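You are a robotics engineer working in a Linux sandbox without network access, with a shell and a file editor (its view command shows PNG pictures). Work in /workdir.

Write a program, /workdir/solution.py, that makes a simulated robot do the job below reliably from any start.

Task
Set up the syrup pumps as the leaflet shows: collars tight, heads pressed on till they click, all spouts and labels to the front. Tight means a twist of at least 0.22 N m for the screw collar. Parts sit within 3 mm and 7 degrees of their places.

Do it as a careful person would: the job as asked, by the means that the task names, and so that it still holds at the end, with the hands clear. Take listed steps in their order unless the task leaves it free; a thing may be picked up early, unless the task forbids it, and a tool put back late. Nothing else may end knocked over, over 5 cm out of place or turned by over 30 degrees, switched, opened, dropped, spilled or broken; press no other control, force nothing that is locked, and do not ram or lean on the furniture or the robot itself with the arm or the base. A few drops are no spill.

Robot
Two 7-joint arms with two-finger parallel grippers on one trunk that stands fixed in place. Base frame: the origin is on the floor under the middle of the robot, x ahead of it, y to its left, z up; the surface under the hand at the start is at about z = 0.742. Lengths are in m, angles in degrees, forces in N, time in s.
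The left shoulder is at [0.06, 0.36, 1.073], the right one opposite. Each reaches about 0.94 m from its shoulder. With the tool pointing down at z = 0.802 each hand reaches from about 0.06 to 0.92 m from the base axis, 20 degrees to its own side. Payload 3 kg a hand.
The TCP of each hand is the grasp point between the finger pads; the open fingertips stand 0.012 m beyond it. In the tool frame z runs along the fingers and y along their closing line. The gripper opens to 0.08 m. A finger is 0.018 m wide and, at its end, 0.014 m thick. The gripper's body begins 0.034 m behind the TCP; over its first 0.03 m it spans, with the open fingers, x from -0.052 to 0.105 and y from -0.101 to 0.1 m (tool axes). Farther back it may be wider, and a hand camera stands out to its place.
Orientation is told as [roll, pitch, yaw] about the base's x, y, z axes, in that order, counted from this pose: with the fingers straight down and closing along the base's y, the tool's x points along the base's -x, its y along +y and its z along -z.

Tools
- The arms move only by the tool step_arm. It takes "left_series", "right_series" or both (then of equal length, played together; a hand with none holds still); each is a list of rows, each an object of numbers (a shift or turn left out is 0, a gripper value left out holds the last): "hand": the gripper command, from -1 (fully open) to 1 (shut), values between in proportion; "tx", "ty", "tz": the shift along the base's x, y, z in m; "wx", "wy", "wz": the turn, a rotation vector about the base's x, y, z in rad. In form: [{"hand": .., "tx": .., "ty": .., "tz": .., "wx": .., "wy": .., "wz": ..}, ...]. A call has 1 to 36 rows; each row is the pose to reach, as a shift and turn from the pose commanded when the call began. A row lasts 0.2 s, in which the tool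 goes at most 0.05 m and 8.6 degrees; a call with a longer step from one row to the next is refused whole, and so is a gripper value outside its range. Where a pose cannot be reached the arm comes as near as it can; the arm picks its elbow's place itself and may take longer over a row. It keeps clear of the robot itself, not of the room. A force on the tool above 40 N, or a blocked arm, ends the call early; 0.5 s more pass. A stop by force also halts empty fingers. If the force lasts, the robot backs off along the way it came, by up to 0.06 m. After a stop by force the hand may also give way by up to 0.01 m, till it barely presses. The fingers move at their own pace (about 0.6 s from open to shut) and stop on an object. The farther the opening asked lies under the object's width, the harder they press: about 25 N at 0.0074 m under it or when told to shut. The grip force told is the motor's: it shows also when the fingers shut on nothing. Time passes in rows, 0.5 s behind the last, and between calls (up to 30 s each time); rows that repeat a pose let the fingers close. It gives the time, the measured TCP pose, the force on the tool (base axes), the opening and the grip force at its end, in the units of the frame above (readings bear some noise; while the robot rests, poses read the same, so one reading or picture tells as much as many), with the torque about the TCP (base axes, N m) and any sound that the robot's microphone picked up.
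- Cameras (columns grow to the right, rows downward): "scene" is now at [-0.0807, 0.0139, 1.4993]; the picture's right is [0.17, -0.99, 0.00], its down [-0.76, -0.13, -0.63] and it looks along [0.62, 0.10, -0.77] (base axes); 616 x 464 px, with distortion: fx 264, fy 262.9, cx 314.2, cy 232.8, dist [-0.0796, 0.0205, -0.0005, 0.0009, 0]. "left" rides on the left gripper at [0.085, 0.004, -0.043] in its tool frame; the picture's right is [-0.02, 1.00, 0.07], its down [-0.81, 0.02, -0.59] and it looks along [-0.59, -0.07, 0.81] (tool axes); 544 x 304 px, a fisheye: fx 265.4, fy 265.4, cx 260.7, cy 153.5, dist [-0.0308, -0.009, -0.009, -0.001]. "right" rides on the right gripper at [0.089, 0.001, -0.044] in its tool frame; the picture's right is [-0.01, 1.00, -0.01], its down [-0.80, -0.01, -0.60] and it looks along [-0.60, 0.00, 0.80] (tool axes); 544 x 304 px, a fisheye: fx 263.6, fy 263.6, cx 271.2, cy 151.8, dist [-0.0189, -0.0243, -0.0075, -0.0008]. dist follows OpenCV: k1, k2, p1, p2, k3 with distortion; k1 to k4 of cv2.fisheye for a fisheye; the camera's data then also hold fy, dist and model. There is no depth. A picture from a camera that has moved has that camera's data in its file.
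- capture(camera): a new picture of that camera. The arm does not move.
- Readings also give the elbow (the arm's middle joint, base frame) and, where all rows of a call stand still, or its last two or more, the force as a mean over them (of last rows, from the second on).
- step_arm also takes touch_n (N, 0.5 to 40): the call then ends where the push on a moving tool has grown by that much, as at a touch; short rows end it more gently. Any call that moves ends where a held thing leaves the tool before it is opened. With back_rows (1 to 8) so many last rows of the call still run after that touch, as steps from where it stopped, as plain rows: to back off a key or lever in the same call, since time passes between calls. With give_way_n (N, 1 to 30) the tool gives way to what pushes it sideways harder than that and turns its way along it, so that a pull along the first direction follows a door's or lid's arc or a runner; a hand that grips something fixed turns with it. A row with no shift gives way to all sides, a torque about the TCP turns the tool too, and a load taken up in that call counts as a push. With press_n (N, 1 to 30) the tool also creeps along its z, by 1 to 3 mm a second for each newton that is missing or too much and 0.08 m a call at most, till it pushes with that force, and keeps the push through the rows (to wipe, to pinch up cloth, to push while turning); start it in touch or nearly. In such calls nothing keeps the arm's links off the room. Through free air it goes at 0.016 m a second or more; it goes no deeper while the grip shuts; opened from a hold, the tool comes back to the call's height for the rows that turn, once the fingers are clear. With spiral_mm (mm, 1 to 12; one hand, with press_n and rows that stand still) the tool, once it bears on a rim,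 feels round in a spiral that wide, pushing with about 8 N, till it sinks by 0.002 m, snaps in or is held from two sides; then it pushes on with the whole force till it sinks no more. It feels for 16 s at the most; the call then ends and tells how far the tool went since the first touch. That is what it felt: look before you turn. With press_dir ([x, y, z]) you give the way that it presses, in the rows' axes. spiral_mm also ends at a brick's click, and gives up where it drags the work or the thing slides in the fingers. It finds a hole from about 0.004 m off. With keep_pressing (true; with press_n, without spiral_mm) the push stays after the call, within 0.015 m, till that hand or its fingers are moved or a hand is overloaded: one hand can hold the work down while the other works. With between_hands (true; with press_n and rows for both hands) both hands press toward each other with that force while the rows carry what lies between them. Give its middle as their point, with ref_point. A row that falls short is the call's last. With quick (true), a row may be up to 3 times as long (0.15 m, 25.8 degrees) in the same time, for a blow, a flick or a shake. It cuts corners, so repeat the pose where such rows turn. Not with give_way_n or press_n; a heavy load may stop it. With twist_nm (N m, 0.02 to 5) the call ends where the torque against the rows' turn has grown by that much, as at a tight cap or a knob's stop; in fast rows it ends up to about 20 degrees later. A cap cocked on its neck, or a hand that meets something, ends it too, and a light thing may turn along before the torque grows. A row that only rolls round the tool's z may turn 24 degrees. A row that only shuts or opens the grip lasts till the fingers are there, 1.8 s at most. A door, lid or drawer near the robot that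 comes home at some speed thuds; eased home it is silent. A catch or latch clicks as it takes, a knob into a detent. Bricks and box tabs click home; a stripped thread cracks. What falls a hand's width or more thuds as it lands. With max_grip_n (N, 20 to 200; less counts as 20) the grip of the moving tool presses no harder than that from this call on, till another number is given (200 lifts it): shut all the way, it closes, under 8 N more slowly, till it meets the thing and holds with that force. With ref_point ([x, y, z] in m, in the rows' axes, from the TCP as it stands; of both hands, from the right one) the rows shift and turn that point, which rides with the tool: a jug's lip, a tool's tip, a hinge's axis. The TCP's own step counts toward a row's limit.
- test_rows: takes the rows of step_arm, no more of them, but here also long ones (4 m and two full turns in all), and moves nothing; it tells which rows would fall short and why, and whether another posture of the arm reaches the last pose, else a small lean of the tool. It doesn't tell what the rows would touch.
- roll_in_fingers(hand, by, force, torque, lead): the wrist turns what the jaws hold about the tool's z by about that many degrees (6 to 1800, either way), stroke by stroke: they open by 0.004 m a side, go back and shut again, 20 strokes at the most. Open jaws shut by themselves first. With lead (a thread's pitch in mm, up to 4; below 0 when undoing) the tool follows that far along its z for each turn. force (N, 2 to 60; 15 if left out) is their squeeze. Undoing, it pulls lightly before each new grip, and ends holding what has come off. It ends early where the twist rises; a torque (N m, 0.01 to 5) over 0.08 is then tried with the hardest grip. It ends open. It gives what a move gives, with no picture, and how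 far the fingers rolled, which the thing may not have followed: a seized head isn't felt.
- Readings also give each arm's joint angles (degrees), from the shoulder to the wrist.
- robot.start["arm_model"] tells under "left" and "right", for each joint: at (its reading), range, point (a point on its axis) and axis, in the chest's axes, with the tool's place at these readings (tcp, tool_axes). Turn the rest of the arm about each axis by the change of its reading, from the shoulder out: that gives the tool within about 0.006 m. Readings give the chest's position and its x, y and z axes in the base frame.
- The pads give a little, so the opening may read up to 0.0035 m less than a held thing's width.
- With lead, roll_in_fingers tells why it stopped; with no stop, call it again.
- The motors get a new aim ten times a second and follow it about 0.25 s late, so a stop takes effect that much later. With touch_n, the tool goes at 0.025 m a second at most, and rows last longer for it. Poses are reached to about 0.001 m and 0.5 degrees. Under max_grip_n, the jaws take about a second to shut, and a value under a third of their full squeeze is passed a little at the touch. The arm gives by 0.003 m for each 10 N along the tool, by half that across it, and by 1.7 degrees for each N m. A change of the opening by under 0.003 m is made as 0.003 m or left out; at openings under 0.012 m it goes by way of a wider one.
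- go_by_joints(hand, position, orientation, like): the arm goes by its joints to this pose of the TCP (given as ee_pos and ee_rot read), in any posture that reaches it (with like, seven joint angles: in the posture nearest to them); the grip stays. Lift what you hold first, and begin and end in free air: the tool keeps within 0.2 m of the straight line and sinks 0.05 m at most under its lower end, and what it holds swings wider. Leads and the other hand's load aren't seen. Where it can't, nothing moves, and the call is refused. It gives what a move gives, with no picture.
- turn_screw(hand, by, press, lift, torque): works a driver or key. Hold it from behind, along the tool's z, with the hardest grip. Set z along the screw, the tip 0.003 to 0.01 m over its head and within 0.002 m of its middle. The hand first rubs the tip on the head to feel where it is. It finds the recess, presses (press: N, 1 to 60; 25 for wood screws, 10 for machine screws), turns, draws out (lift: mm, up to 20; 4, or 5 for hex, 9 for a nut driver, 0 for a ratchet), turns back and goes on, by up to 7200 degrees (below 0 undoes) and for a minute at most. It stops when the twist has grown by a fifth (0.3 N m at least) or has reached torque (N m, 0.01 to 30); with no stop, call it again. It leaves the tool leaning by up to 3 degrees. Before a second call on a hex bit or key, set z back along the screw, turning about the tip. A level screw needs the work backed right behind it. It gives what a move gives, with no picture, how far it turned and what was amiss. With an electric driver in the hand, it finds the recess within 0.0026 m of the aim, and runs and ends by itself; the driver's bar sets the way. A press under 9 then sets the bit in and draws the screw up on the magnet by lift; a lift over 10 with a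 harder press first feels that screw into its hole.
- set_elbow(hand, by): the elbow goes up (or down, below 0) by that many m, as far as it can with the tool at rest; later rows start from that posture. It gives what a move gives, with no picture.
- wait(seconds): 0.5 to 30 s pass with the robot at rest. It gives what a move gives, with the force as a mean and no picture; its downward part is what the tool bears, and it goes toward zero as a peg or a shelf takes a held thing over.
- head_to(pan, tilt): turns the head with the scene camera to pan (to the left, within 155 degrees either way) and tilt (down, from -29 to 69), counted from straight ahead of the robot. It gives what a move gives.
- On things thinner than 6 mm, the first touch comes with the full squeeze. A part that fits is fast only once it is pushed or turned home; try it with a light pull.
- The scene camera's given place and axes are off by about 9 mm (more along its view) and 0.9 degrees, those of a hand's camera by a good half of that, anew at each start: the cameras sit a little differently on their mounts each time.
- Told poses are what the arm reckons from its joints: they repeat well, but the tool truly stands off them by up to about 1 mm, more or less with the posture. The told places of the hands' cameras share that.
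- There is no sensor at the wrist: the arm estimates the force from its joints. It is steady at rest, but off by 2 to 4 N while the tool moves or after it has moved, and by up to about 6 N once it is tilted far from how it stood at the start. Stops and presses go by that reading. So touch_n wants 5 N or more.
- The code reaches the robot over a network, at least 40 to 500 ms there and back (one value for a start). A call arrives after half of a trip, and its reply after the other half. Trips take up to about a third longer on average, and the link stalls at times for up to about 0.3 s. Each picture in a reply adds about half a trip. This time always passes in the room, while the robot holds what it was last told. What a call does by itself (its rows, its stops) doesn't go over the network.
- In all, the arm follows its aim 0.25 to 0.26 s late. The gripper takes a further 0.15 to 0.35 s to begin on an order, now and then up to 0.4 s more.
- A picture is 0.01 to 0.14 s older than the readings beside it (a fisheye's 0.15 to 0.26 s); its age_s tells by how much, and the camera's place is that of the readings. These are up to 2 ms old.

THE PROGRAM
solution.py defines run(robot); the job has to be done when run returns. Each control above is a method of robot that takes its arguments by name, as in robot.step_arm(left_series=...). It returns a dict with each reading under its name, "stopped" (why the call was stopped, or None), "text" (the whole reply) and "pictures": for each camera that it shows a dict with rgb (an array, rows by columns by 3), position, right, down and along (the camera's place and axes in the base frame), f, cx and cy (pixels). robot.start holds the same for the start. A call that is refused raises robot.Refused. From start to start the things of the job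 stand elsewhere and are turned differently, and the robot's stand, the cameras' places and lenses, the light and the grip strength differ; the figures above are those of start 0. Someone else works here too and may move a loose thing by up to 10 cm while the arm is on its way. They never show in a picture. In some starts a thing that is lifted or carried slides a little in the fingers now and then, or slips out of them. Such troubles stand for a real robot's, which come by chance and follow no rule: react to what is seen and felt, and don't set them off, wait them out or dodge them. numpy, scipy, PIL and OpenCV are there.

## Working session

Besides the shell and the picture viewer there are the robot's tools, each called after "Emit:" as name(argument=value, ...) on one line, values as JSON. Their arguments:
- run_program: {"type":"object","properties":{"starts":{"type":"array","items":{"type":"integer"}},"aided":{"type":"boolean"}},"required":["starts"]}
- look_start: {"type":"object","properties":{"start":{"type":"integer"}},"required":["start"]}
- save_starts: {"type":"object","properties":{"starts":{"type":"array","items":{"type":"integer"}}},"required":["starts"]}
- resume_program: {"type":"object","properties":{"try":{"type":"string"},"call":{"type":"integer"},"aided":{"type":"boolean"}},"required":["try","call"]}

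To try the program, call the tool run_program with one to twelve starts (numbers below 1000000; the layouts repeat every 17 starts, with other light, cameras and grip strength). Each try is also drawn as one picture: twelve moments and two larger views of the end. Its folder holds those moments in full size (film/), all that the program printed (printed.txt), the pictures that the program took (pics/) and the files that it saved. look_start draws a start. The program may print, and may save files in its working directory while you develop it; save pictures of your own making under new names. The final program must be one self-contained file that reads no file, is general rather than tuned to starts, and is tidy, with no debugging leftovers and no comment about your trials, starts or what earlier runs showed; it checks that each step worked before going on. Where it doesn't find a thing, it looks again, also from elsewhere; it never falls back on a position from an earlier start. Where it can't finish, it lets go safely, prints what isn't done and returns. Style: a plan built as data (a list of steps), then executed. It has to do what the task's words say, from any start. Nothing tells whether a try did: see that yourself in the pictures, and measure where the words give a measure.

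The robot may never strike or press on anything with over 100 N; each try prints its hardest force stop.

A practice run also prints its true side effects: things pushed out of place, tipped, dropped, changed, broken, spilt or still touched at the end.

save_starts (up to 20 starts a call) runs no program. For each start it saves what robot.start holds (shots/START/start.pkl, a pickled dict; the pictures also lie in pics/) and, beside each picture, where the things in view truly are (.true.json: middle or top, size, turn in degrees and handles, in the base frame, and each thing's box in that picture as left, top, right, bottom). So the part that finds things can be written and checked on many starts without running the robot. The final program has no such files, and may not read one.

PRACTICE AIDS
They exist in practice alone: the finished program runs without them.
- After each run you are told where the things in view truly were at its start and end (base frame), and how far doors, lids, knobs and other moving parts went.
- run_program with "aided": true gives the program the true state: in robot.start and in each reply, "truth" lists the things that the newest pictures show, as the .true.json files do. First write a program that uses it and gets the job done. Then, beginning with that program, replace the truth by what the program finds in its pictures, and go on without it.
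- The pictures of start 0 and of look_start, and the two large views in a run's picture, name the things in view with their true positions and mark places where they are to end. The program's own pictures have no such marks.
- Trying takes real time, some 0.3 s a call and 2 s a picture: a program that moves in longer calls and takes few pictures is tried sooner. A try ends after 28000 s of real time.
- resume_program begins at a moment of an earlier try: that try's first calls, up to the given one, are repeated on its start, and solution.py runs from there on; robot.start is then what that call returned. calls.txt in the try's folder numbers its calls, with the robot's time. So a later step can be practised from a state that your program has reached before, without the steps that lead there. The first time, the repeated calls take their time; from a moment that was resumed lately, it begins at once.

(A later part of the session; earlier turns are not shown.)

```bash
cd /workdir && wc -l src/* && cat dev/e dev/build.sh dev/L
```

```text
   206 src/00_geometry.py
   117 src/10_models.py
    85 src/20_camera.py
    56 src/25_colour.py
   165 src/30_fit.py
    67 src/35_search.py
   288 src/40_world.py
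   231 src/50_arm.py
   211 src/55_planning.py
   236 src/60_rig.py
   264 src/70_handling.py
   149 src/80_plan.py
  2075 total
#!/bin/bash
# dev/e <<E ... E : run an edit script (sub, between) and rebuild with the logger
cd /workdir/dev; (echo "from ed import *"; cat) | python3 - && /workdir/dev/build.sh dev/log.py
#!/bin/bash
# build.sh [extra files appended]  -> solution.py ; lib.py = sources only
cd /workdir; cat src/*.py > dev/lib.py; cat src/*.py "$@" > solution.py; python3 -m py_compile solution.py
#!/bin/bash
# dev/L run from to : log lines
awk -v a=$2 -v b=$3 '{n=substr($1,2)+0; if(n>=a&&n<=b) print}' /workdir/runs/*$1/log.txt | sed 's/   */ /g; s/the //g' | cut -c1-${4:-150}
```

```bash
cd /workdir && cat src/70_handling*
```

```text
# ---------------------------------------------------------------------------------------------- handling

@dataclass(frozen=True)
class Seat:
    """How a kind of part sits on the thing under it. Lengths are in mm."""
    base: str
    x: float
    z: float
    spins: tuple        # turns about the vertical that leave it right
    rim: float          # how far above the seat it can first meet something
    leeway: float       # up to this height above the seat it has gone in


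ANY_SPIN = tuple(range(0, 360, 30))
SEATS = {
    "trough": Seat("rack", TRAY_X, FLOOR, (0, 180), 8, 2.7),
    "plate": Seat("rack", SLOT_X, FLOOR, (0,), 14, 4),
    "bottle": Seat("rack", POCKET_X, FLOOR, (0,), 33, 4),
    "stem": Seat("bottle", 0, 11, ANY_SPIN, 109, 4),
    "collar": Seat("stem", 0, 103, ANY_SPIN, 60, 3),
    "head": Seat("stem", 0, 144, (0,), 17, 8.5),
}
STEM_TOP, THREAD_PITCH, THREAD_TRAVEL = 155.0, 3.0, 7.0
PLACE_TOLERANCE, ANGLE_TOLERANCE, TIGHT = 3 * MM, 7.0, 0.22
SPIRAL_FORCE, CLICK_FORCE = 8, 30

# The offsets (mm) from which a part feels for its seat, one after the other.
OFFSETS = ((0, 0, 0), (0, 0, 0), (0, 3, 0), (0, -3, 0), (3, 0, 0), (-3, 0, 0))
IN_HAND_SLACK = np.array([1 * MM, 0.02 * MM, 1 * MM, 0.002, 0.05, 0.002])


class Hands:
    """Takes parts, seats them, screws and presses."""

    def __init__(self, rig):
        self.rig, self.world, self.planner = rig, rig.world, rig.planner
        self.origin = None      # where the latest part was taken

    def seat_pose(self, kind, base, bay):
        """Where the part belongs: upright on its base, and turned like the rack."""
        seat, rack = SEATS[kind], self.world.bodies("rack")[0]
        y = BAYS[bay] if base.kind == "rack" else 0.0
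        point = base.to_base(np.array([seat.x, y, seat.z]) * MM)
        if base.kind == "stem":
            point[:2] = base.to_base(SEATS["head"].z * MM * Z)[:2]
        return pose(rack.pose[:3, :3], point)

    def sits(self, part, goal):
        """Whether the part is in its seat."""
        seat, offset = SEATS[part.kind], part.pose[:3, 3] - goal[:3, 3]
        if seat.spins == ANY_SPIN:
            offset = part.to_base(part.shape.high * Z) - part.at(goal).to_base(part.shape.high * Z)
            angle = angle_between(part.pose[:3, 2], Z)
        else:
            angle = min(gap_between(part.pose, goal @ turn(Z, spin))[1] for spin in seat.spins)
        return (np.linalg.norm(offset[:2]) < PLACE_TOLERANCE and -10 * MM < offset[2] < seat.leeway * MM
                and angle < ANGLE_TOLERANCE)

    @staticmethod
    def standoff(part, tool):
        """The shift back along the tool that brings the fingertips clear of the part."""
        local = apply(inverse(tool), part.to_base(part.shape.cloud))
        return shift((local[np.abs(local[:, 0]) < 0.03, 2].min(initial=0.0) - (FINGERTIP + 12) * MM) * Z)

    @staticmethod
    def shut(part, arm, grip):
        """Shuts the fingers on the part, which they centre and square up."""
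        arm.set_opening(0)
        if not grip.width * (0.6 if grip.rough else 1) - 4.5 * MM < arm.opening < grip.width + 2.5 * MM:
            raise Trouble(f"the fingers did not close on the {part.kind}")
        slip = (inverse(part.pose @ grip.tool) @ arm.pose)[:3, 3] * (1, 0, 1)
        arm.load, arm.grip = part, replace(grip, tool=grip.tool @ shift(slip))

    def take(self, part, arm, grip):
        """Takes the part, after a look from just above it that it is still there."""
        back = self.standoff(part, part.pose @ grip.tool) @ shift(-0.02 * grip.rough * Z)
        opening = self.planner.opening_for(part, part.pose @ grip.tool, grip.width)
        self.rig.travel(arm, part.pose @ grip.tool @ back, opening)
        if not self.world.confirm(part, [arm.picture()], least=CONFIRMED / 2):
            raise Trouble(f"the {part.kind} is no longer where it was")
        self.origin = part.pose
        arm.creep(part.pose @ grip.tool)
        self.shut(part, arm, grip)
        if grip.rough:
            arm.move(arm.pose @ back)

    def hand_over(self, first, second):
        """Passes the load from the arm of the first leg to that of the second."""
        giver, taker, part = first.arm, second.arm, first.arm.load
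        self.rig.travel(giver, first.place @ giver.grip.tool)
        if not self.measure_load(giver):
            raise Trouble(f"the {part.kind} is not to be seen in the fingers")
        giver.move(first.place @ giver.grip.tool)
        tool = part.pose @ second.grip.tool
        self.rig.travel(taker, tool @ shift(-0.08 * Z), second.grip.width + 4 * LEAST_GAP, alone=False)
        taker.creep(tool)
        self.shut(part, taker, second.grip)
        self.let_go(giver)
        giver.move(giver.pose @ shift(-0.05 * Z))

    def measure_load(self, arm):
        """Finds how the load lies in the fingers, where it may have slid or swung; returns whether it is seen."""
        part, view, tool, others = arm.load, arm.picture(), arm.pose, self.world.bodies(but=[arm.load])
        lever = np.eye(6)
        lever[:3, 3:] = np.cross(part.pose[:3, 3] - tool[:3, 3], np.eye(3))
        spread = lever @ np.kron(np.eye(2), tool[:3, :3]) * IN_HAND_SLACK
        if part.kind == "head":
            spread[:, [3, 5]] *= 15
        merits = {}
        for angle, reaches in [(0, NEAR)] + [(angle, FAR) for angle in (0, -15, 15, -35, 35)]:
            seen = part.at(tool @ turn(Y, angle) @ inverse(tool) @ part.pose)
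            merit = fit(seen, [view], others, spread @ spread.T, reaches, stray=0.1 * MM)
            merits[seen] = merit - 0.03 * (reaches is FAR) - abs(angle) / 300
        seen = max(merits, key=merits.get)
        if merits[seen] < CONFIRMED or table_shows_through(seen, [view], others):
            return False
        part.pose = seen.pose
        arm.grip = replace(arm.grip, tool=inverse(part.pose) @ tool)
        return True

    def lower(self, arm, goal):
        """Lowers the load till it sits at the goal, feeling round in a spiral where it bears on a rim."""
        part, seat = arm.load, SEATS[arm.load.kind]
        deep_enough = goal[2, 3] + seat.leeway * MM * part.scale + arm.grip.drop / 1.5
        height = seat.rim * MM * part.scale + 12 * MM
        self.rig.travel(arm, shift(height * Z) @ goal @ arm.grip.tool)
        for offset in OFFSETS:
            if not self.measure_load(arm):
                raise Trouble(f"the {part.kind} is not to be seen in the fingers")
            seated = shift(np.multiply(offset, MM)) @ goal @ arm.grip.tool
            if clearance(shift(arm.grip.drop * Z) @ seated, arm.grip.width, self.world.cloud(but=[part])) < -2 * MM:
                raise Trouble(f"the {part.kind} has slid too far in the fingers")
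            arm.creep(shift(height * Z) @ seated)
            if arm.feel(shift((arm.grip.drop or -2 * MM) * Z) @ seated) and part.pose[2, 3] > deep_enough:
                arm.press_down(SPIRAL_FORCE, rows=3, spiral_mm=4)
            if part.pose[2, 3] < deep_enough:
                return
            arm.move(shift(6 * MM * Z) @ arm.pose)
            height = part.pose[2, 3] - goal[2, 3]
        raise Trouble(f"the {part.kind} does not go into its seat")

    def let_go(self, arm):
        """Opens the fingers and draws them back from the load."""
        part, arm.load = arm.load, None
        arm.set_opening(self.planner.opening_for(part, arm.pose, max(arm.opening, arm.grip.width)))
        arm.move(arm.pose @ self.standoff(part, arm.pose))

    def set_down(self, arm, place):
        """Lowers the load onto the table at the place and lets it go."""
        part = arm.load
        self.rig.travel(arm, shift(35 * MM * Z) @ place @ arm.grip.tool)
        if not arm.grip.rough and self.measure_load(arm):
            arm.creep(shift(15 * MM * Z) @ place @ arm.grip.tool)
        arm.feel(shift(-1.5 * MM * Z) @ place @ arm.grip.tool)
        self.let_go(arm)
        part.pose, part.steady = place, False

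    def put_down(self, arm):
        """Puts the load back where it was taken or on a free place, or else on whatever is under it."""
        part, arm.grip = arm.load, replace(arm.grip, drop=0.0)
        places = [self.origin, *self.world.free_places(part)]
        costs = self.planner.costs(part, places, [arm.grip])[self.rig.arms.index(arm), :, 0]
        costs[0] += -2 if self.origin[2, 2] > 0.99 and not arm.grip.rough else np.inf
        with suppress(Trouble):
            if np.isinf(costs.min()):
                self.rig.travel(arm, shift((places[1] - part.pose)[:3, 3] * (1, 1, 0)) @ arm.pose)
            elif costs.argmin():
                self.set_down(arm, places[costs.argmin()])
            else:
                self.lower(arm, self.origin)
                self.let_go(arm)
        if arm.load is not None:
            arm.feel(shift((self.world.table - arm.pose[2, 3]) * Z) @ arm.pose)
            self.let_go(arm)

    def bring(self, part, goal):
        """Brings the part to its seat, or to where it can be taken in a better grip. A head is pressed on at once."""
        legs, seated = self.planner.legs(part, [goal @ turn(Z, spin) for spin in SEATS[part.kind].spins])
        self.take(part, legs[0].arm, legs[0].grip)
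        if len(legs) > 1:
            self.hand_over(*legs)
        arm, place, clicks = legs[-1].arm, legs[-1].place, self.rig.link.clicks
        if not seated:
            self.set_down(arm, place)
            return
        self.lower(arm, place)
        if part.kind == "head":
            arm.press_down(CLICK_FORCE)
            part.fast, part.steady = self.rig.link.clicks > clicks, False
        self.let_go(arm)
        if part.kind != "head" or part.fast:
            part.pose = pose(place[:3, :3], (*part.pose[:2, 3], place[2, 3]))

    @staticmethod
    def upright_tool(arm, point):
        """The pose straight down at the point that leaves the wrist in the middle of its range."""
        tools = [shift(point) @ turn(Z, yaw) @ DOWN for yaw in range(0, 360, 15)]
        return tools[np.argmin(np.abs(np.degrees(arm.kinematics.solve(tools)[0][:, 6]) - WRIST_MIDDLE))]

    def stand_over(self, point, opening):
        """Brings the TCP of the handier arm to the point, straight from above; returns that arm."""
        arm = max(self.rig.arms, key=lambda arm: arm.spare([self.upright_tool(arm, point)])[0])
        self.rig.travel(arm, self.upright_tool(arm, point), opening)
        return arm

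    @staticmethod
    def run_down(arm, point):
        """Rolls the collar between the fingers till the twist rises."""
        for _ in range(10):
            arm.move(pose(arm.pose[:3, :3], point + THREAD_PITCH * MM / 2 * Z))
            reply = arm.command("roll_in_fingers", hand=arm.side, by=180, force=15, torque=0.4, lead=THREAD_PITCH)
            if reply["stopped"]:
                return
        raise Trouble("the collar's thread does not take")

    @staticmethod
    def wind_up(arm):
        """Grips the collar and turns it on bit by bit; returns the greatest twist that it then bore at rest.

        The torque reading has an offset, which is taken with the fingers open before and after."""
        arm.follow([arm.aim @ turn(Z, angle) for angle in (1, 2, 3)])
        start, opening, offset, torques = arm.aim, arm.opening, arm.mean_torque(10), []
        arm.set_opening(0)
        for angle in range(10, 56, 5):
            arm.follow([start @ turn(Z, part) for part in range(angle - 4 if torques else 1, angle + 1)])
            torques.append(arm.mean_torque(7))
            if len(torques) > 1 and np.mean(torques[-2:]) - offset > TIGHT + 0.12:
                break
        arm.set_opening(opening)
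        return np.convolve(torques, [0.5, 0.5], "valid").max() - (offset + arm.mean_torque(10)) / 2

    def tighten(self, collar, stem):
        """Runs the collar down its thread and winds it tight, with the palm just above the stem."""
        point = stem.to_base(STEM_TOP * MM * Z) - (PALM - 2) * MM * Z
        point[:2] = (point + collar.middle)[:2] / 2
        opening = 2 * collar.shape.high[0] * collar.scale + 12 * MM
        arm = self.stand_over(point + THREAD_PITCH * MM / 2 * Z, opening)
        self.run_down(arm, point)
        collar.fast = stem.fast = True
        height = self.seat_pose("collar", stem, 0)[2, 3] - THREAD_TRAVEL * MM * collar.scale
        collar.pose = shift((*point[:2], height))
        arm.set_opening(opening)
        for margin in (0.09, 0.06, 0.04):
            arm.move(self.upright_tool(arm, point))
            if self.wind_up(arm) > TIGHT + margin:
                return
        raise Trouble("the collar does not come tight")

    def press(self, head):
        """Presses on the head with the shut fingertips; returns the height at which its top then stands."""
        top = head.to_base(head.shape.high * Z) + FINGERTIP * MM * Z
        arm, clicks = self.stand_over(top + 12 * MM * Z, opening=0), self.rig.link.clicks
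        tool = arm.aim
        if not arm.feel(shift(-22 * MM * Z) @ tool):
            raise Trouble("the head was not felt")
        arm.press_down(CLICK_FORCE)
        head.fast = self.rig.link.clicks > clicks
        arm.move(tool)
        arm.feel(shift(-25 * MM * Z) @ tool)
        height = arm.pose[2, 3] - FINGERTIP * MM - REBOUND
        arm.move(tool)
        return height
```

```bash
cd /workdir && cat src/80_plan*
```

```text
# ---------------------------------------------------------------------------------------------- the plan

ATTEMPTS = 14
PUMP = ("bottle", "stem", "collar", "head")


@dataclass(frozen=True)
class Step:
    action: str         # the Job method that does it
    kind: str
    bay: int = 1        # counted from the left
    flavour: str = None

    def __str__(self):
        return f"{self.action} the {self.flavour + ' ' if self.flavour else ''}{self.kind} (bay {self.bay + 1})"

    def builds_on(self, earlier):
        return self.bay == earlier.bay and (self.kind == earlier.kind or {self.kind, earlier.kind} <= set(PUMP))


def make_plan(order):
    """The leaflet's steps, for the flavours in this order from left to right."""
    plan = [Step("seat", "trough")]
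    plan += [Step("seat", kind, bay, flavour) for kind in ("plate", "bottle") for bay, flavour in enumerate(order)]
    plan += [Step("seat", "stem", bay) for bay in range(3)]
    plan += [Step(action, "collar", bay) for bay in range(3) for action in ("seat", "tighten")]
    plan += [Step(action, "head", bay) for bay in range(3) for action in ("seat", "press")]
    plan += [replace(step, action="check") for step in plan if step.kind in ("trough", "plate", "bottle")]
    return plan


class Job:
    """Carries out the steps of a plan, each with its check and its retries."""

    def __init__(self, rig):
        self.rig, self.world, self.hands = rig, rig.world, Hands(rig)
        self.chosen = {}

    def part(self, kind, bay, flavour=None):
        """The part that is meant for this bay; of parts that are alike, the one nearest to the robot goes first."""
        if kind == "rack":
            return self.world.bodies("rack")[0]
        if (kind, bay) not in self.chosen:
            free = [body for body in self.world.bodies(kind, but=self.chosen.values()) if body.flavour == flavour]
            if not free:
                raise Impasse(f"no {kind} was found for bay {bay + 1}")
            self.chosen[kind, bay] = min(free, key=lambda body: body.middle[0])
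        return self.chosen[kind, bay]

    def goal(self, step):
        """Where the step's part belongs, after a fresh look at its base if that may have moved."""
        base = self.part(SEATS[step.kind].base, step.bay)
        if not base.steady:
            self.rig.locate(base)
        return self.hands.seat_pose(step.kind, base, step.bay)

    def seat(self, step):
        part = self.part(step.kind, step.bay, step.flavour)
        goal, views = self.goal(step), self.rig.locate(part)
        if part.kind in PRINTS:
            self.rig.find_print(part, views)
        if self.hands.sits(part, goal):
            return True
        if part.fast:
            raise Impasse(f"the {part.kind} is fast, but not in its place")
        self.hands.bring(part, goal)
        return False

    def check(self, step):
        """Sees that later steps have left the part in its seat, or else seats it again."""
        return self.seat(step)

    def tighten(self, step):
        bottle, stem, collar = (self.part(kind, step.bay) for kind in ("bottle", "stem", "collar"))
        bottle.fast = True
        self.hands.tighten(collar, stem)
        stem.steady = False
        views = self.rig.locate(stem)
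        for part in (bottle, collar):
            self.world.remeasure(part, views)
        return True

    def press(self, step):
        head = self.part("head", step.bay)
        if not head.fast:
            self.rig.locate(head)
            home = head.at(self.goal(step)).to_base(head.shape.high * Z)[2]
            head.fast = self.hands.press(head) < home + 2.5 * MM or head.fast
            head.steady = False
        return head.fast

    def recover(self, step):
        """Frees the hands, and trusts no place that the step may have changed."""
        for kind in (step.kind, SEATS[step.kind].base):
            if (kind, step.bay) in self.chosen:
                self.chosen[kind, step.bay].steady = False
        self.free_hands()

    def free_hands(self):
        for arm in self.rig.arms:
            with suppress(Trouble):
                if arm.load is not None:
                    self.hands.put_down(arm)
                else:
                    arm.set_opening(min(arm.opening + 8 * MM, FULL_OPENING))

    def carry_out(self, step):
        """Whether the step got done. It is given up at the second impasse."""
        impasses = 0
        for _ in range(ATTEMPTS):
            try:
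                if getattr(self, step.action)(step):
                    return True
            except Trouble as trouble:
                print(f"{step}: {trouble}")
                self.recover(step)
                impasses += isinstance(trouble, Impasse)
                if impasses == 2:
                    break
        return False

    def execute(self, plan):
        """Does the steps in their order and strikes them off the plan.

        A step that fails is put off, with those that build on it: first till the other parts of its kind are out
        of the way, then till the end."""
        rounds = [list(steps) for _, steps in itertools.groupby(plan, key=lambda step: step.kind)]
        for step in [step for steps in rounds for step in 2 * steps] + plan:
            if step in plan and not any(map(step.builds_on, plan[:plan.index(step)])) and self.carry_out(step):
                plan.remove(step)


def run(robot):
    rig = Rig(robot)
    job = Job(rig)
    undone = ["the whole job"]
    try:
        rig.survey()
        undone = make_plan(rig.read_order())
        job.execute(undone)
    except Trouble as trouble:
        print(trouble)
    finally:
        job.free_hands()
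        with suppress(Trouble):
            rig.park()
        print("Not done: " + "; ".join(map(str, undone)) if undone else "All steps are done.")
```

```bash
cd /workdir && cat src/00_* src/10_* src/20_*
```

```text
"""Sets up the syrup station: trough, name plates, bottles, pump stems, screw collars and pump heads.

Every part has a small solid model. The models are found in the pictures by colour and fitted to the edges;
the same fit calibrates the hand cameras. Grasps are chosen against these models, and each part is looked at
before it is taken, in the fingers, and after it is let go.

Poses are 4 x 4 matrices in the base frame. Lengths are in m, but models are drawn in mm. Angles are in degrees.
"""
import itertools
import warnings
from contextlib import suppress
from dataclasses import dataclass, field, replace
from functools import cached_property, lru_cache

import cv2
import numpy as np
from scipy import ndimage
from scipy.spatial import ConvexHull
from scipy.spatial.transform import Rotation

MM = 0.001
X, Y, Z = np.eye(3)
SIDES = ("left", "right")
FLAVOURS = ("maple", "berry", "honey")


class Trouble(Exception):
    """A move or a check did not go as planned; the step looks again and retries."""


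class Refusal(Trouble):
    """The robot refused a call, and nothing moved."""


class Impasse(Trouble):
    """No way is seen to go on with a step as things lie now."""


# ---------------------------------------------------------------------------------------------- geometry

def pose(rotation=None, position=(0.0, 0.0, 0.0)):
    matrix = np.eye(4)
    if rotation is not None:
        matrix[:3, :3] = rotation
    matrix[:3, 3] = position
    return matrix


def shift(vector):
    return pose(None, vector)


def turn(axis, degrees):
    return pose(Rotation.from_rotvec(np.radians(degrees) * np.asarray(axis, float)).as_matrix())


def inverse(matrix):
    return pose(matrix[:3, :3].T, -matrix[:3, :3].T @ matrix[:3, 3])


def apply(matrix, points):
    return np.asarray(points) @ matrix[:3, :3].T + matrix[:3, 3]


def unit(vectors):
    return vectors / np.maximum(np.linalg.norm(vectors, axis=-1, keepdims=True), 1e-12)


def nudged(matrix, twist):
    """The pose shifted by twist[:3] and turned about its own origin by the rotation vector twist[3:]."""
    return pose(Rotation.from_rotvec(twist[3:]).as_matrix() @ matrix[:3, :3], matrix[:3, 3] + twist[:3])


def twist_between(first, second):
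    """The twist that nudges the first pose onto the second."""
    return np.r_[second[:3, 3] - first[:3, 3], Rotation.from_matrix(second[:3, :3] @ first[:3, :3].T).as_rotvec()]


def gap_between(first, second):
    """Distance and angle between two poses."""
    twist = twist_between(first, second)
    return np.linalg.norm(twist[:3]), np.degrees(np.linalg.norm(twist[3:]))


def angle_between(first, second):
    return float(np.degrees(np.arccos(np.clip(unit(first) @ unit(second), -1.0, 1.0))))


def swing(first, second):
    """The shortest turn that takes one direction to another."""
    axis = np.cross(first, second)
    if np.linalg.norm(axis) < 1e-9:
        axis = np.cross(first, np.eye(3)[np.argmin(np.abs(first))])
    return turn(unit(axis), angle_between(first, second))


def roll_pitch_yaw(matrix):
    with warnings.catch_warnings():
        warnings.simplefilter("ignore")
        return Rotation.from_matrix(matrix[:3, :3]).as_euler("xyz", degrees=True)


def heading(vector):
    return float(np.degrees(np.arctan2(vector[1], vector[0])))


class Shape:
    """A union of convex pieces, with points along its edges and points on its surface."""

    def __init__(self, pieces, spacing=3.0):
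        pieces = [np.asarray(piece, float) * MM for piece in pieces]
        hulls = [ConvexHull(piece) for piece in pieces]
        faces = [np.unique(hull.equations.round(7) + 0.0, axis=0) for hull in hulls]
        self.pieces, self.corners = pieces, np.vstack(pieces)
        self.low, self.high = self.corners.min(0), self.corners.max(0)
        self.middle = (self.low + self.high) / 2
        self.radius = np.linalg.norm(self.corners - self.middle, axis=1).max()
        self.planes = np.vstack(faces).astype(np.float32)
        self.starts = np.cumsum([0] + [len(planes) for planes in faces[:-1]])
        edges = np.vstack([self._edge_samples(hull, spacing * MM) for hull in hulls])
        edges = edges[self.distance(edges[:, 0] + 0.2 * MM * unit(edges[:, 2] + edges[:, 3])) > 0]
        self.edge_points, self.edge_directions, self.edge_normals = edges[:, 0], edges[:, 1], edges[:, 2:]
        skin = np.vstack([self._face_samples(*both, max(spacing, 3.0) * MM) for both in zip(pieces, faces)])
        skin = skin[self.distance(skin[:, 0] + 0.2 * MM * skin[:, 1]) > 0]
        self.skin, self.skin_normals = skin[:, 0], skin[:, 1]
        cloud = np.vstack([self.edge_points, self.skin])
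        self.cloud = cloud[np.unique(np.round(cloud / (spacing * MM)), axis=0, return_index=True)[1]]

    @staticmethod
    def _edge_samples(hull, spacing):
        """Rows of point, direction and the normals of the two faces that meet there."""
        edges = {}
        for face, (corners, neighbours) in enumerate(zip(hull.simplices, hull.neighbors)):
            for opposite, other in enumerate(neighbours):
                normals = hull.equations[[face, other], :3]
                if normals[0] @ normals[1] < 0.9999:
                    edges[tuple(sorted(np.delete(corners, opposite)))] = normals
        rows = []
        for ends, normals in sorted(edges.items()):
            start, end = hull.points[list(ends)]
            count = max(1, int(np.linalg.norm(end - start) / spacing + 0.37))
            direction = unit(end - start)
            rows += [[start + (end - start) * (i + 0.5) / count, direction, *normals] for i in range(count)]
        return np.array(rows)

    @staticmethod
    def _face_samples(corners, planes, spacing):
        """Rows of point and normal."""
        rows = []
        for plane in planes:
            own = corners[np.abs(corners @ plane[:3] + plane[3]) < 1e-6]
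            middle = own.mean(0)
            axes = np.linalg.svd(own - middle)[2][:2]
            counts = (np.abs((own - middle) @ axes.T).max(0) / spacing).astype(int)
            grid = np.stack(np.meshgrid(*[np.arange(-n, n + 1) for n in counts]), -1).reshape(-1, 2)
            points = middle + spacing * grid @ axes
            points = points[(points @ planes[:, :3].T + planes[:, 3]).max(1) < 1e-6]
            rows.append(np.stack([points, np.broadcast_to(plane[:3], points.shape)], 1))
        return np.vstack(rows)

    def distance(self, points):
        """A lower bound on the distance of each point from the shape, negative inside."""
        heights = self.planes[:, :3] @ points.T.astype(np.float32) + self.planes[:, 3:]
        return np.min([piece.max(0) for piece in np.split(heights, self.starts[1:])], axis=0)

    def entry(self, eye, points, margin=0.0):
        """Where each ray from the eye enters the shape, as a share of the way to its point (inf: nowhere)."""
        room = (margin - self.planes[:, :3] @ eye - self.planes[:, 3]).astype(np.float32)[:, None]
        speed = self.planes[:, :3] @ (points - eye).T.astype(np.float32)
        share = room / np.where(np.abs(speed) < 1e-9, np.float32(1e-9), speed)
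        enters = np.split(np.where(speed <= -1e-9, share, np.float32(0)), self.starts[1:])
        leaves = np.split(np.where(speed > -1e-9, share, np.float32(np.inf)), self.starts[1:])
        enter, leave = np.array([e.max(0) for e in enters]), np.array([e.min(0) for e in leaves])
        return np.where(enter < leave, enter, np.inf).min(0)


def box(x, y, z):
    """Corners of a box; each argument is a half width or a (low, high) pair."""
    return np.array(list(itertools.product(*[(-v, v) if np.isscalar(v) else v for v in (x, y, z)])), float)


def lathe(*rings, sides=24):
    """A solid of revolution about z from (radius, height) pairs."""
    angles = np.arange(sides) * 2 * np.pi / sides
    return np.array([[r * np.cos(a), r * np.sin(a), z] for r, z in rings for a in angles])


def rounded_square(*rings):
    """A solid from level squares with round corners, given as (half width, corner radius, height)."""
    arc = np.radians([0, 30, 60, 90])
    return np.array([[sx * (half - r + r * np.cos(a)), sy * (half - r + r * np.sin(a)), z]
                     for half, r, z in rings for sx in (-1, 1) for sy in (-1, 1) for a in arc])


def rod(start, end, radius):
    along = np.subtract(end, start, dtype=float)
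    return apply(shift(start) @ swing(Z, along), lathe((radius, 0), (radius, np.linalg.norm(along)), sides=12))


def walls(x, y, half_x, half_y, thickness, heights):
    """Four walls round a rectangle with these outer half widths."""
    long = [box((s * half_x, s * (half_x - thickness)), half_y, heights) for s in (-1, 1)]
    short = [box(half_x, (s * half_y, s * (half_y - thickness)), heights) for s in (-1, 1)]
    return [wall + (x, y, 0) for wall in long + short]


# ---------------------------------------------------------------------------------------------- models
# Each part is drawn as it sits in the finished station: its foot at z = 0 and its front toward -x.

BAY_PITCH, FLOOR = 84.3, 5.7
POCKET_X, SLOT_X, TRAY_X = 42.2, -8.6, -51.0
POCKET_TOP, SLOT_TOP, TRAY_TOP = 37.7, 18.2, 10.2
BAYS = (BAY_PITCH, 0.0, -BAY_PITCH)
FINGERTIP, PALM = 12.0, 34.0
STAND_PITCH, STAND_FOOT, HOLDER_FOOT = 58.5, 6.3, 5.0
COLOURS = {"rack": "metal", "leaflet": "metal", "leaflet foot": "metal", "stand": "wood", "holder": "wood",
           "board": "wood", "bottle": "vivid", "plate": "vivid", "stem": "white", "trough": "dark",
           "collar": "dark", "head": "dark"}


@lru_cache(None)
def shape_of(kind):
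    if kind == "rack":
        pieces = [box(74, 132, (0, 5)), box(82.8, 140.3, (4.8, FLOOR)),
                  *walls(TRAY_X, 0, 31, 114.4, 3, (FLOOR, TRAY_TOP))]
        for y in BAYS:
            pieces += walls(POCKET_X, y, 33.2, 33.2, 2.7, (FLOOR, POCKET_TOP))
            pieces += walls(SLOT_X, y, 6.1, 30, 2.2, (FLOOR, SLOT_TOP))
        return Shape(pieces, 5.0)
    return Shape(*{
        "trough": ([box(23, 106.7, (0, 3)), *walls(0, 0, 25.9, 109.6, 3, (1.8, 19))], 4.0),
        "plate": ([box(2.7, 25.8, (0, 37.3))], 2.0),
        "bottle": ([rounded_square((26, 5, 0), (28.1, 6.2, 3), (28.1, 6.2, 92), (26, 6.2, 97), (16.5, 16, 103)),
                    lathe((16.5, 100), (16.5, 118.5))], 4.0),
        "stem": ([lathe((2.9, 0), (2.9, 66), sides=12), lathe((3, 63), (10.7, 79), (10.7, 109)),
                  lathe((15.6, 108.5), (15.6, 112)), lathe((7.1, 111), (7.1, 143.3)),
                  lathe((3.5, 143), (3.5, 152), (2.8, 154.7), sides=12)], 2.5),
        "collar": ([lathe((21, 0), (22.3, 1.2), (22.3, 18.7), (21.2, 20.3), sides=40)], 3.0),
        "head": ([lathe((10.4, 0), (11.4, 1), (11.4, 21)),
                  lathe((15.5, 19.3), (16.7, 20.5), (16.7, 25.6), (15.5, 26.7), sides=32),
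                  rod((0, 0, 20.2), (-69.6, 0, 17.1), 4), rod((-68.1, 0, 17.6), (-77, 0, 9.3), 4)], 2.5),
        "leaflet": ([[(x, y, z) for x, z in ((0, 0), (144, 265), (170, 0)) for y in (-210, 210)]], 12.0),
        "leaflet foot": ([box((0, 40), 210, (0, 6))], 8.0),
        "stand": ([box(41.3, 94, (0, 5)), box(25, (84, 94), (5, 110)), box(25, (-94, -84), (5, 110)),
                   box(25, 94, (109, 115))], 6.0),
        "holder": ([box(20.4, 114.6, (0, 5)), box((3.6, 20.4), 114.6, (0, 17)),
                    box((-20.4, -3.6), 114.6, (0, 17))], 5.0),
        "board": ([box(30.6, 79, (0, 12.5))], 5.0),
    }[kind])


@lru_cache(None)
def finger_shape(opening_mm):
    """Both fingers in the tool frame, as the hand's camera sees them."""
    half = opening_mm / 2
    pad = box(9, (half, half + 15), (-6, FINGERTIP))
    shank = np.vstack([box(9, (half + 8, half + 15), (-6, -5)), box(10.5, (half + 16, half + 27), (-24, -23))])
    root = box(10.5, (half + 9, half + 27), (-36, -22))
    return Shape([piece * (1, side, 1) for piece in (pad, shank, root) for side in (-1, 1)], 10.0)


@lru_cache(None)
def pad_shape():
    """The dark pads of the open fingers."""
    return Shape([box(8.8, (39.7 * side, 49.5 * side), (-5.8, 9.8)) for side in (-1, 1)], 1.5)


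@lru_cache(None)
def gripper_shape(opening_mm):
    """The room that the fingers, palm, camera and wrist take in the tool frame, also on their way in."""
    half = opening_mm / 2
    pad = box(9, (half, half + 15), (-36, FINGERTIP))
    shank = np.vstack([box(9, (half, half + 15), (-6, -5)), box(10.5, (half, half + 28), (-36, -22))])
    palm = np.vstack([box(15, 100, (-PALM - 1, -PALM)), box(31, 102, (-110, -42))])
    return Shape([piece * (1, side, 1) for piece in (pad, shank) for side in (-1, 1)]
                 + [palm, box((-53, 0), 22, (-110, -42)), box((0, 109), 30, (-110, -38)),
                    lathe((92, -135), (92, -103), sides=12), lathe((70, -270), (70, -130), sides=8)], 14.0)


@dataclass(eq=False)
class Body:
    """A shape at a place."""
    kind: str
    shape: Shape
    pose: np.ndarray
    scale: float = 1.0
    colour: str = None      # the colour map that shows it
    flavour: str = None
    steady: bool = True     # whether nothing is known to have moved it since it was measured
    fast: bool = False      # whether it is screwed, clamped or clicked in place
    fallen: bool = False    # whether it has fallen and is yet to be found
    tint: np.ndarray = None

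    def to_base(self, points):
        return apply(self.pose, self.scale * np.asarray(points))

    def to_model(self, points):
        return apply(inverse(self.pose), points) / self.scale

    def at(self, new_pose):
        return replace(self, pose=new_pose)

    @property
    def middle(self):
        return self.to_base(self.shape.middle)

    @property
    def corners(self):
        return self.to_base(self.shape.corners)

    def distance(self, points):
        return self.scale * self.shape.distance(self.to_model(points))

    def entry(self, eye, points, margin=0.0):
        """As Shape.entry, in the base frame."""
        shares = np.full(len(points), np.inf)
        miss = np.linalg.norm(np.cross(unit(points - eye), self.middle - eye), axis=1)
        near = miss < self.scale * self.shape.radius + 2 * margin
        if near.any():
            shares[near] = self.shape.entry(self.to_model(eye), self.to_model(points[near]), margin)
        return shares


# ---------------------------------------------------------------------------------------------- cameras

GAMMA = 2.2


@dataclass(eq=False)
class Mount:
    """How a camera truly sits, counted from the place that the robot tells for it."""
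    error: np.ndarray = field(default_factory=pose)
    known: bool = False
    table_tint: np.ndarray = None


class View:
    """One picture of a hand's fisheye camera."""

    def __init__(self, picture, mount, tool, opening):
        axes = np.column_stack([picture["right"], picture["down"], picture["along"]])
        self.told = pose(Rotation.from_matrix(axes).as_matrix(), picture["position"])
        self.mount = mount
        self.wobble = np.zeros(6)
        self.focal = np.array([picture["f"], picture["fy"]])
        self.centre = np.array([picture["cx"], picture["cy"]])
        self.distortion = picture["dist"]
        self.light = cv2.GaussianBlur(np.asarray(picture["rgb"], np.float32) ** GAMMA, (0, 0), 0.7)
        self.image = self.light ** (1 / GAMMA)
        self.size = np.array(self.image.shape[1::-1])
        self.fingers = Body("fingers", finger_shape(round(opening / MM)), tool)
        self.pads = Body("pads", pad_shape(), tool, colour="dark") if opening > 0.0795 else None

    @property
    def pose(self):
        return nudged(self.told @ self.mount.error, self.wobble)

    @property
    def eye(self):
        return self.pose[:3, 3]

    @cached_property
    def colours(self):
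        return colour_maps(self)

    def project(self, points):
        """Pixels of the points, and whether each lies in the picture."""
        local = apply(inverse(self.pose), points)
        k = self.distortion
        aside = np.maximum(np.hypot(local[..., 0], local[..., 1]), 1e-9)
        angle = np.arctan2(aside, local[..., 2])
        square = angle ** 2
        bent = angle * (1 + square * (k[0] + square * (k[1] + square * (k[2] + square * k[3]))))
        pixels = local[..., :2] * (bent / aside)[..., None] * self.focal + self.centre
        return pixels, (angle < 1.0) & ((pixels > 3) & (pixels < self.size - 4)).all(-1)

    def sample(self, image, pixels):
        flat = np.clip(pixels, -9, 9999).reshape(-1, 2).astype(np.float32)
        grid = np.resize(flat, (len(flat) // 256 + 1, 256, 2))
        values = cv2.remap(image, grid, None, cv2.INTER_LINEAR, borderMode=cv2.BORDER_REPLICATE)
        return values.reshape(-1, *image.shape[2:])[:len(flat)].reshape(pixels.shape[:-1] + image.shape[2:])

    def unhidden(self, points, bodies, margin=1.0 * MM, fingers=True):
        """Which points lie in the picture with neither the fingers nor one of the bodies in front of them."""
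        eye = self.eye
        free = self.project(points)[1]
        blockers = [(body, margin) for body in bodies]
        if fingers:
            blockers.append((self.fingers, 1.5 * MM if self.mount.known else 8 * MM))
        for body, room in blockers:
            free[free] = body.entry(eye, points[free], room) > 1
        return free

    def depth_map(self, bodies, colour):
        """For each pixel, how far off it can show something new of this colour, given the fingers and the bodies."""
        depth = np.full(self.image.shape[:2], 9.0, np.float32)
        pieces = [(0 if colour in LOOKS_LIKE.get(body.kind, [body.colour]) else
                   np.linalg.norm(piece - self.eye, axis=1).max(), piece)
                  for body in [*bodies, self.fingers] for piece in map(body.to_base, body.shape.pieces)]
        for distance, piece in sorted(pieces, key=lambda entry: -entry[0]):
            pixels, inside = self.project(piece)
            if inside.any():
                cv2.fillConvexPoly(depth, cv2.convexHull(pixels.round().astype(np.int32)), float(distance))
        return cv2.erode(depth, np.ones((5, 5) if self.mount.known else (31, 31)))


LOOKS_LIKE = {"rack": ("white", "metal"), "leaflet": ("white", "metal", "wood", "dark")}
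```

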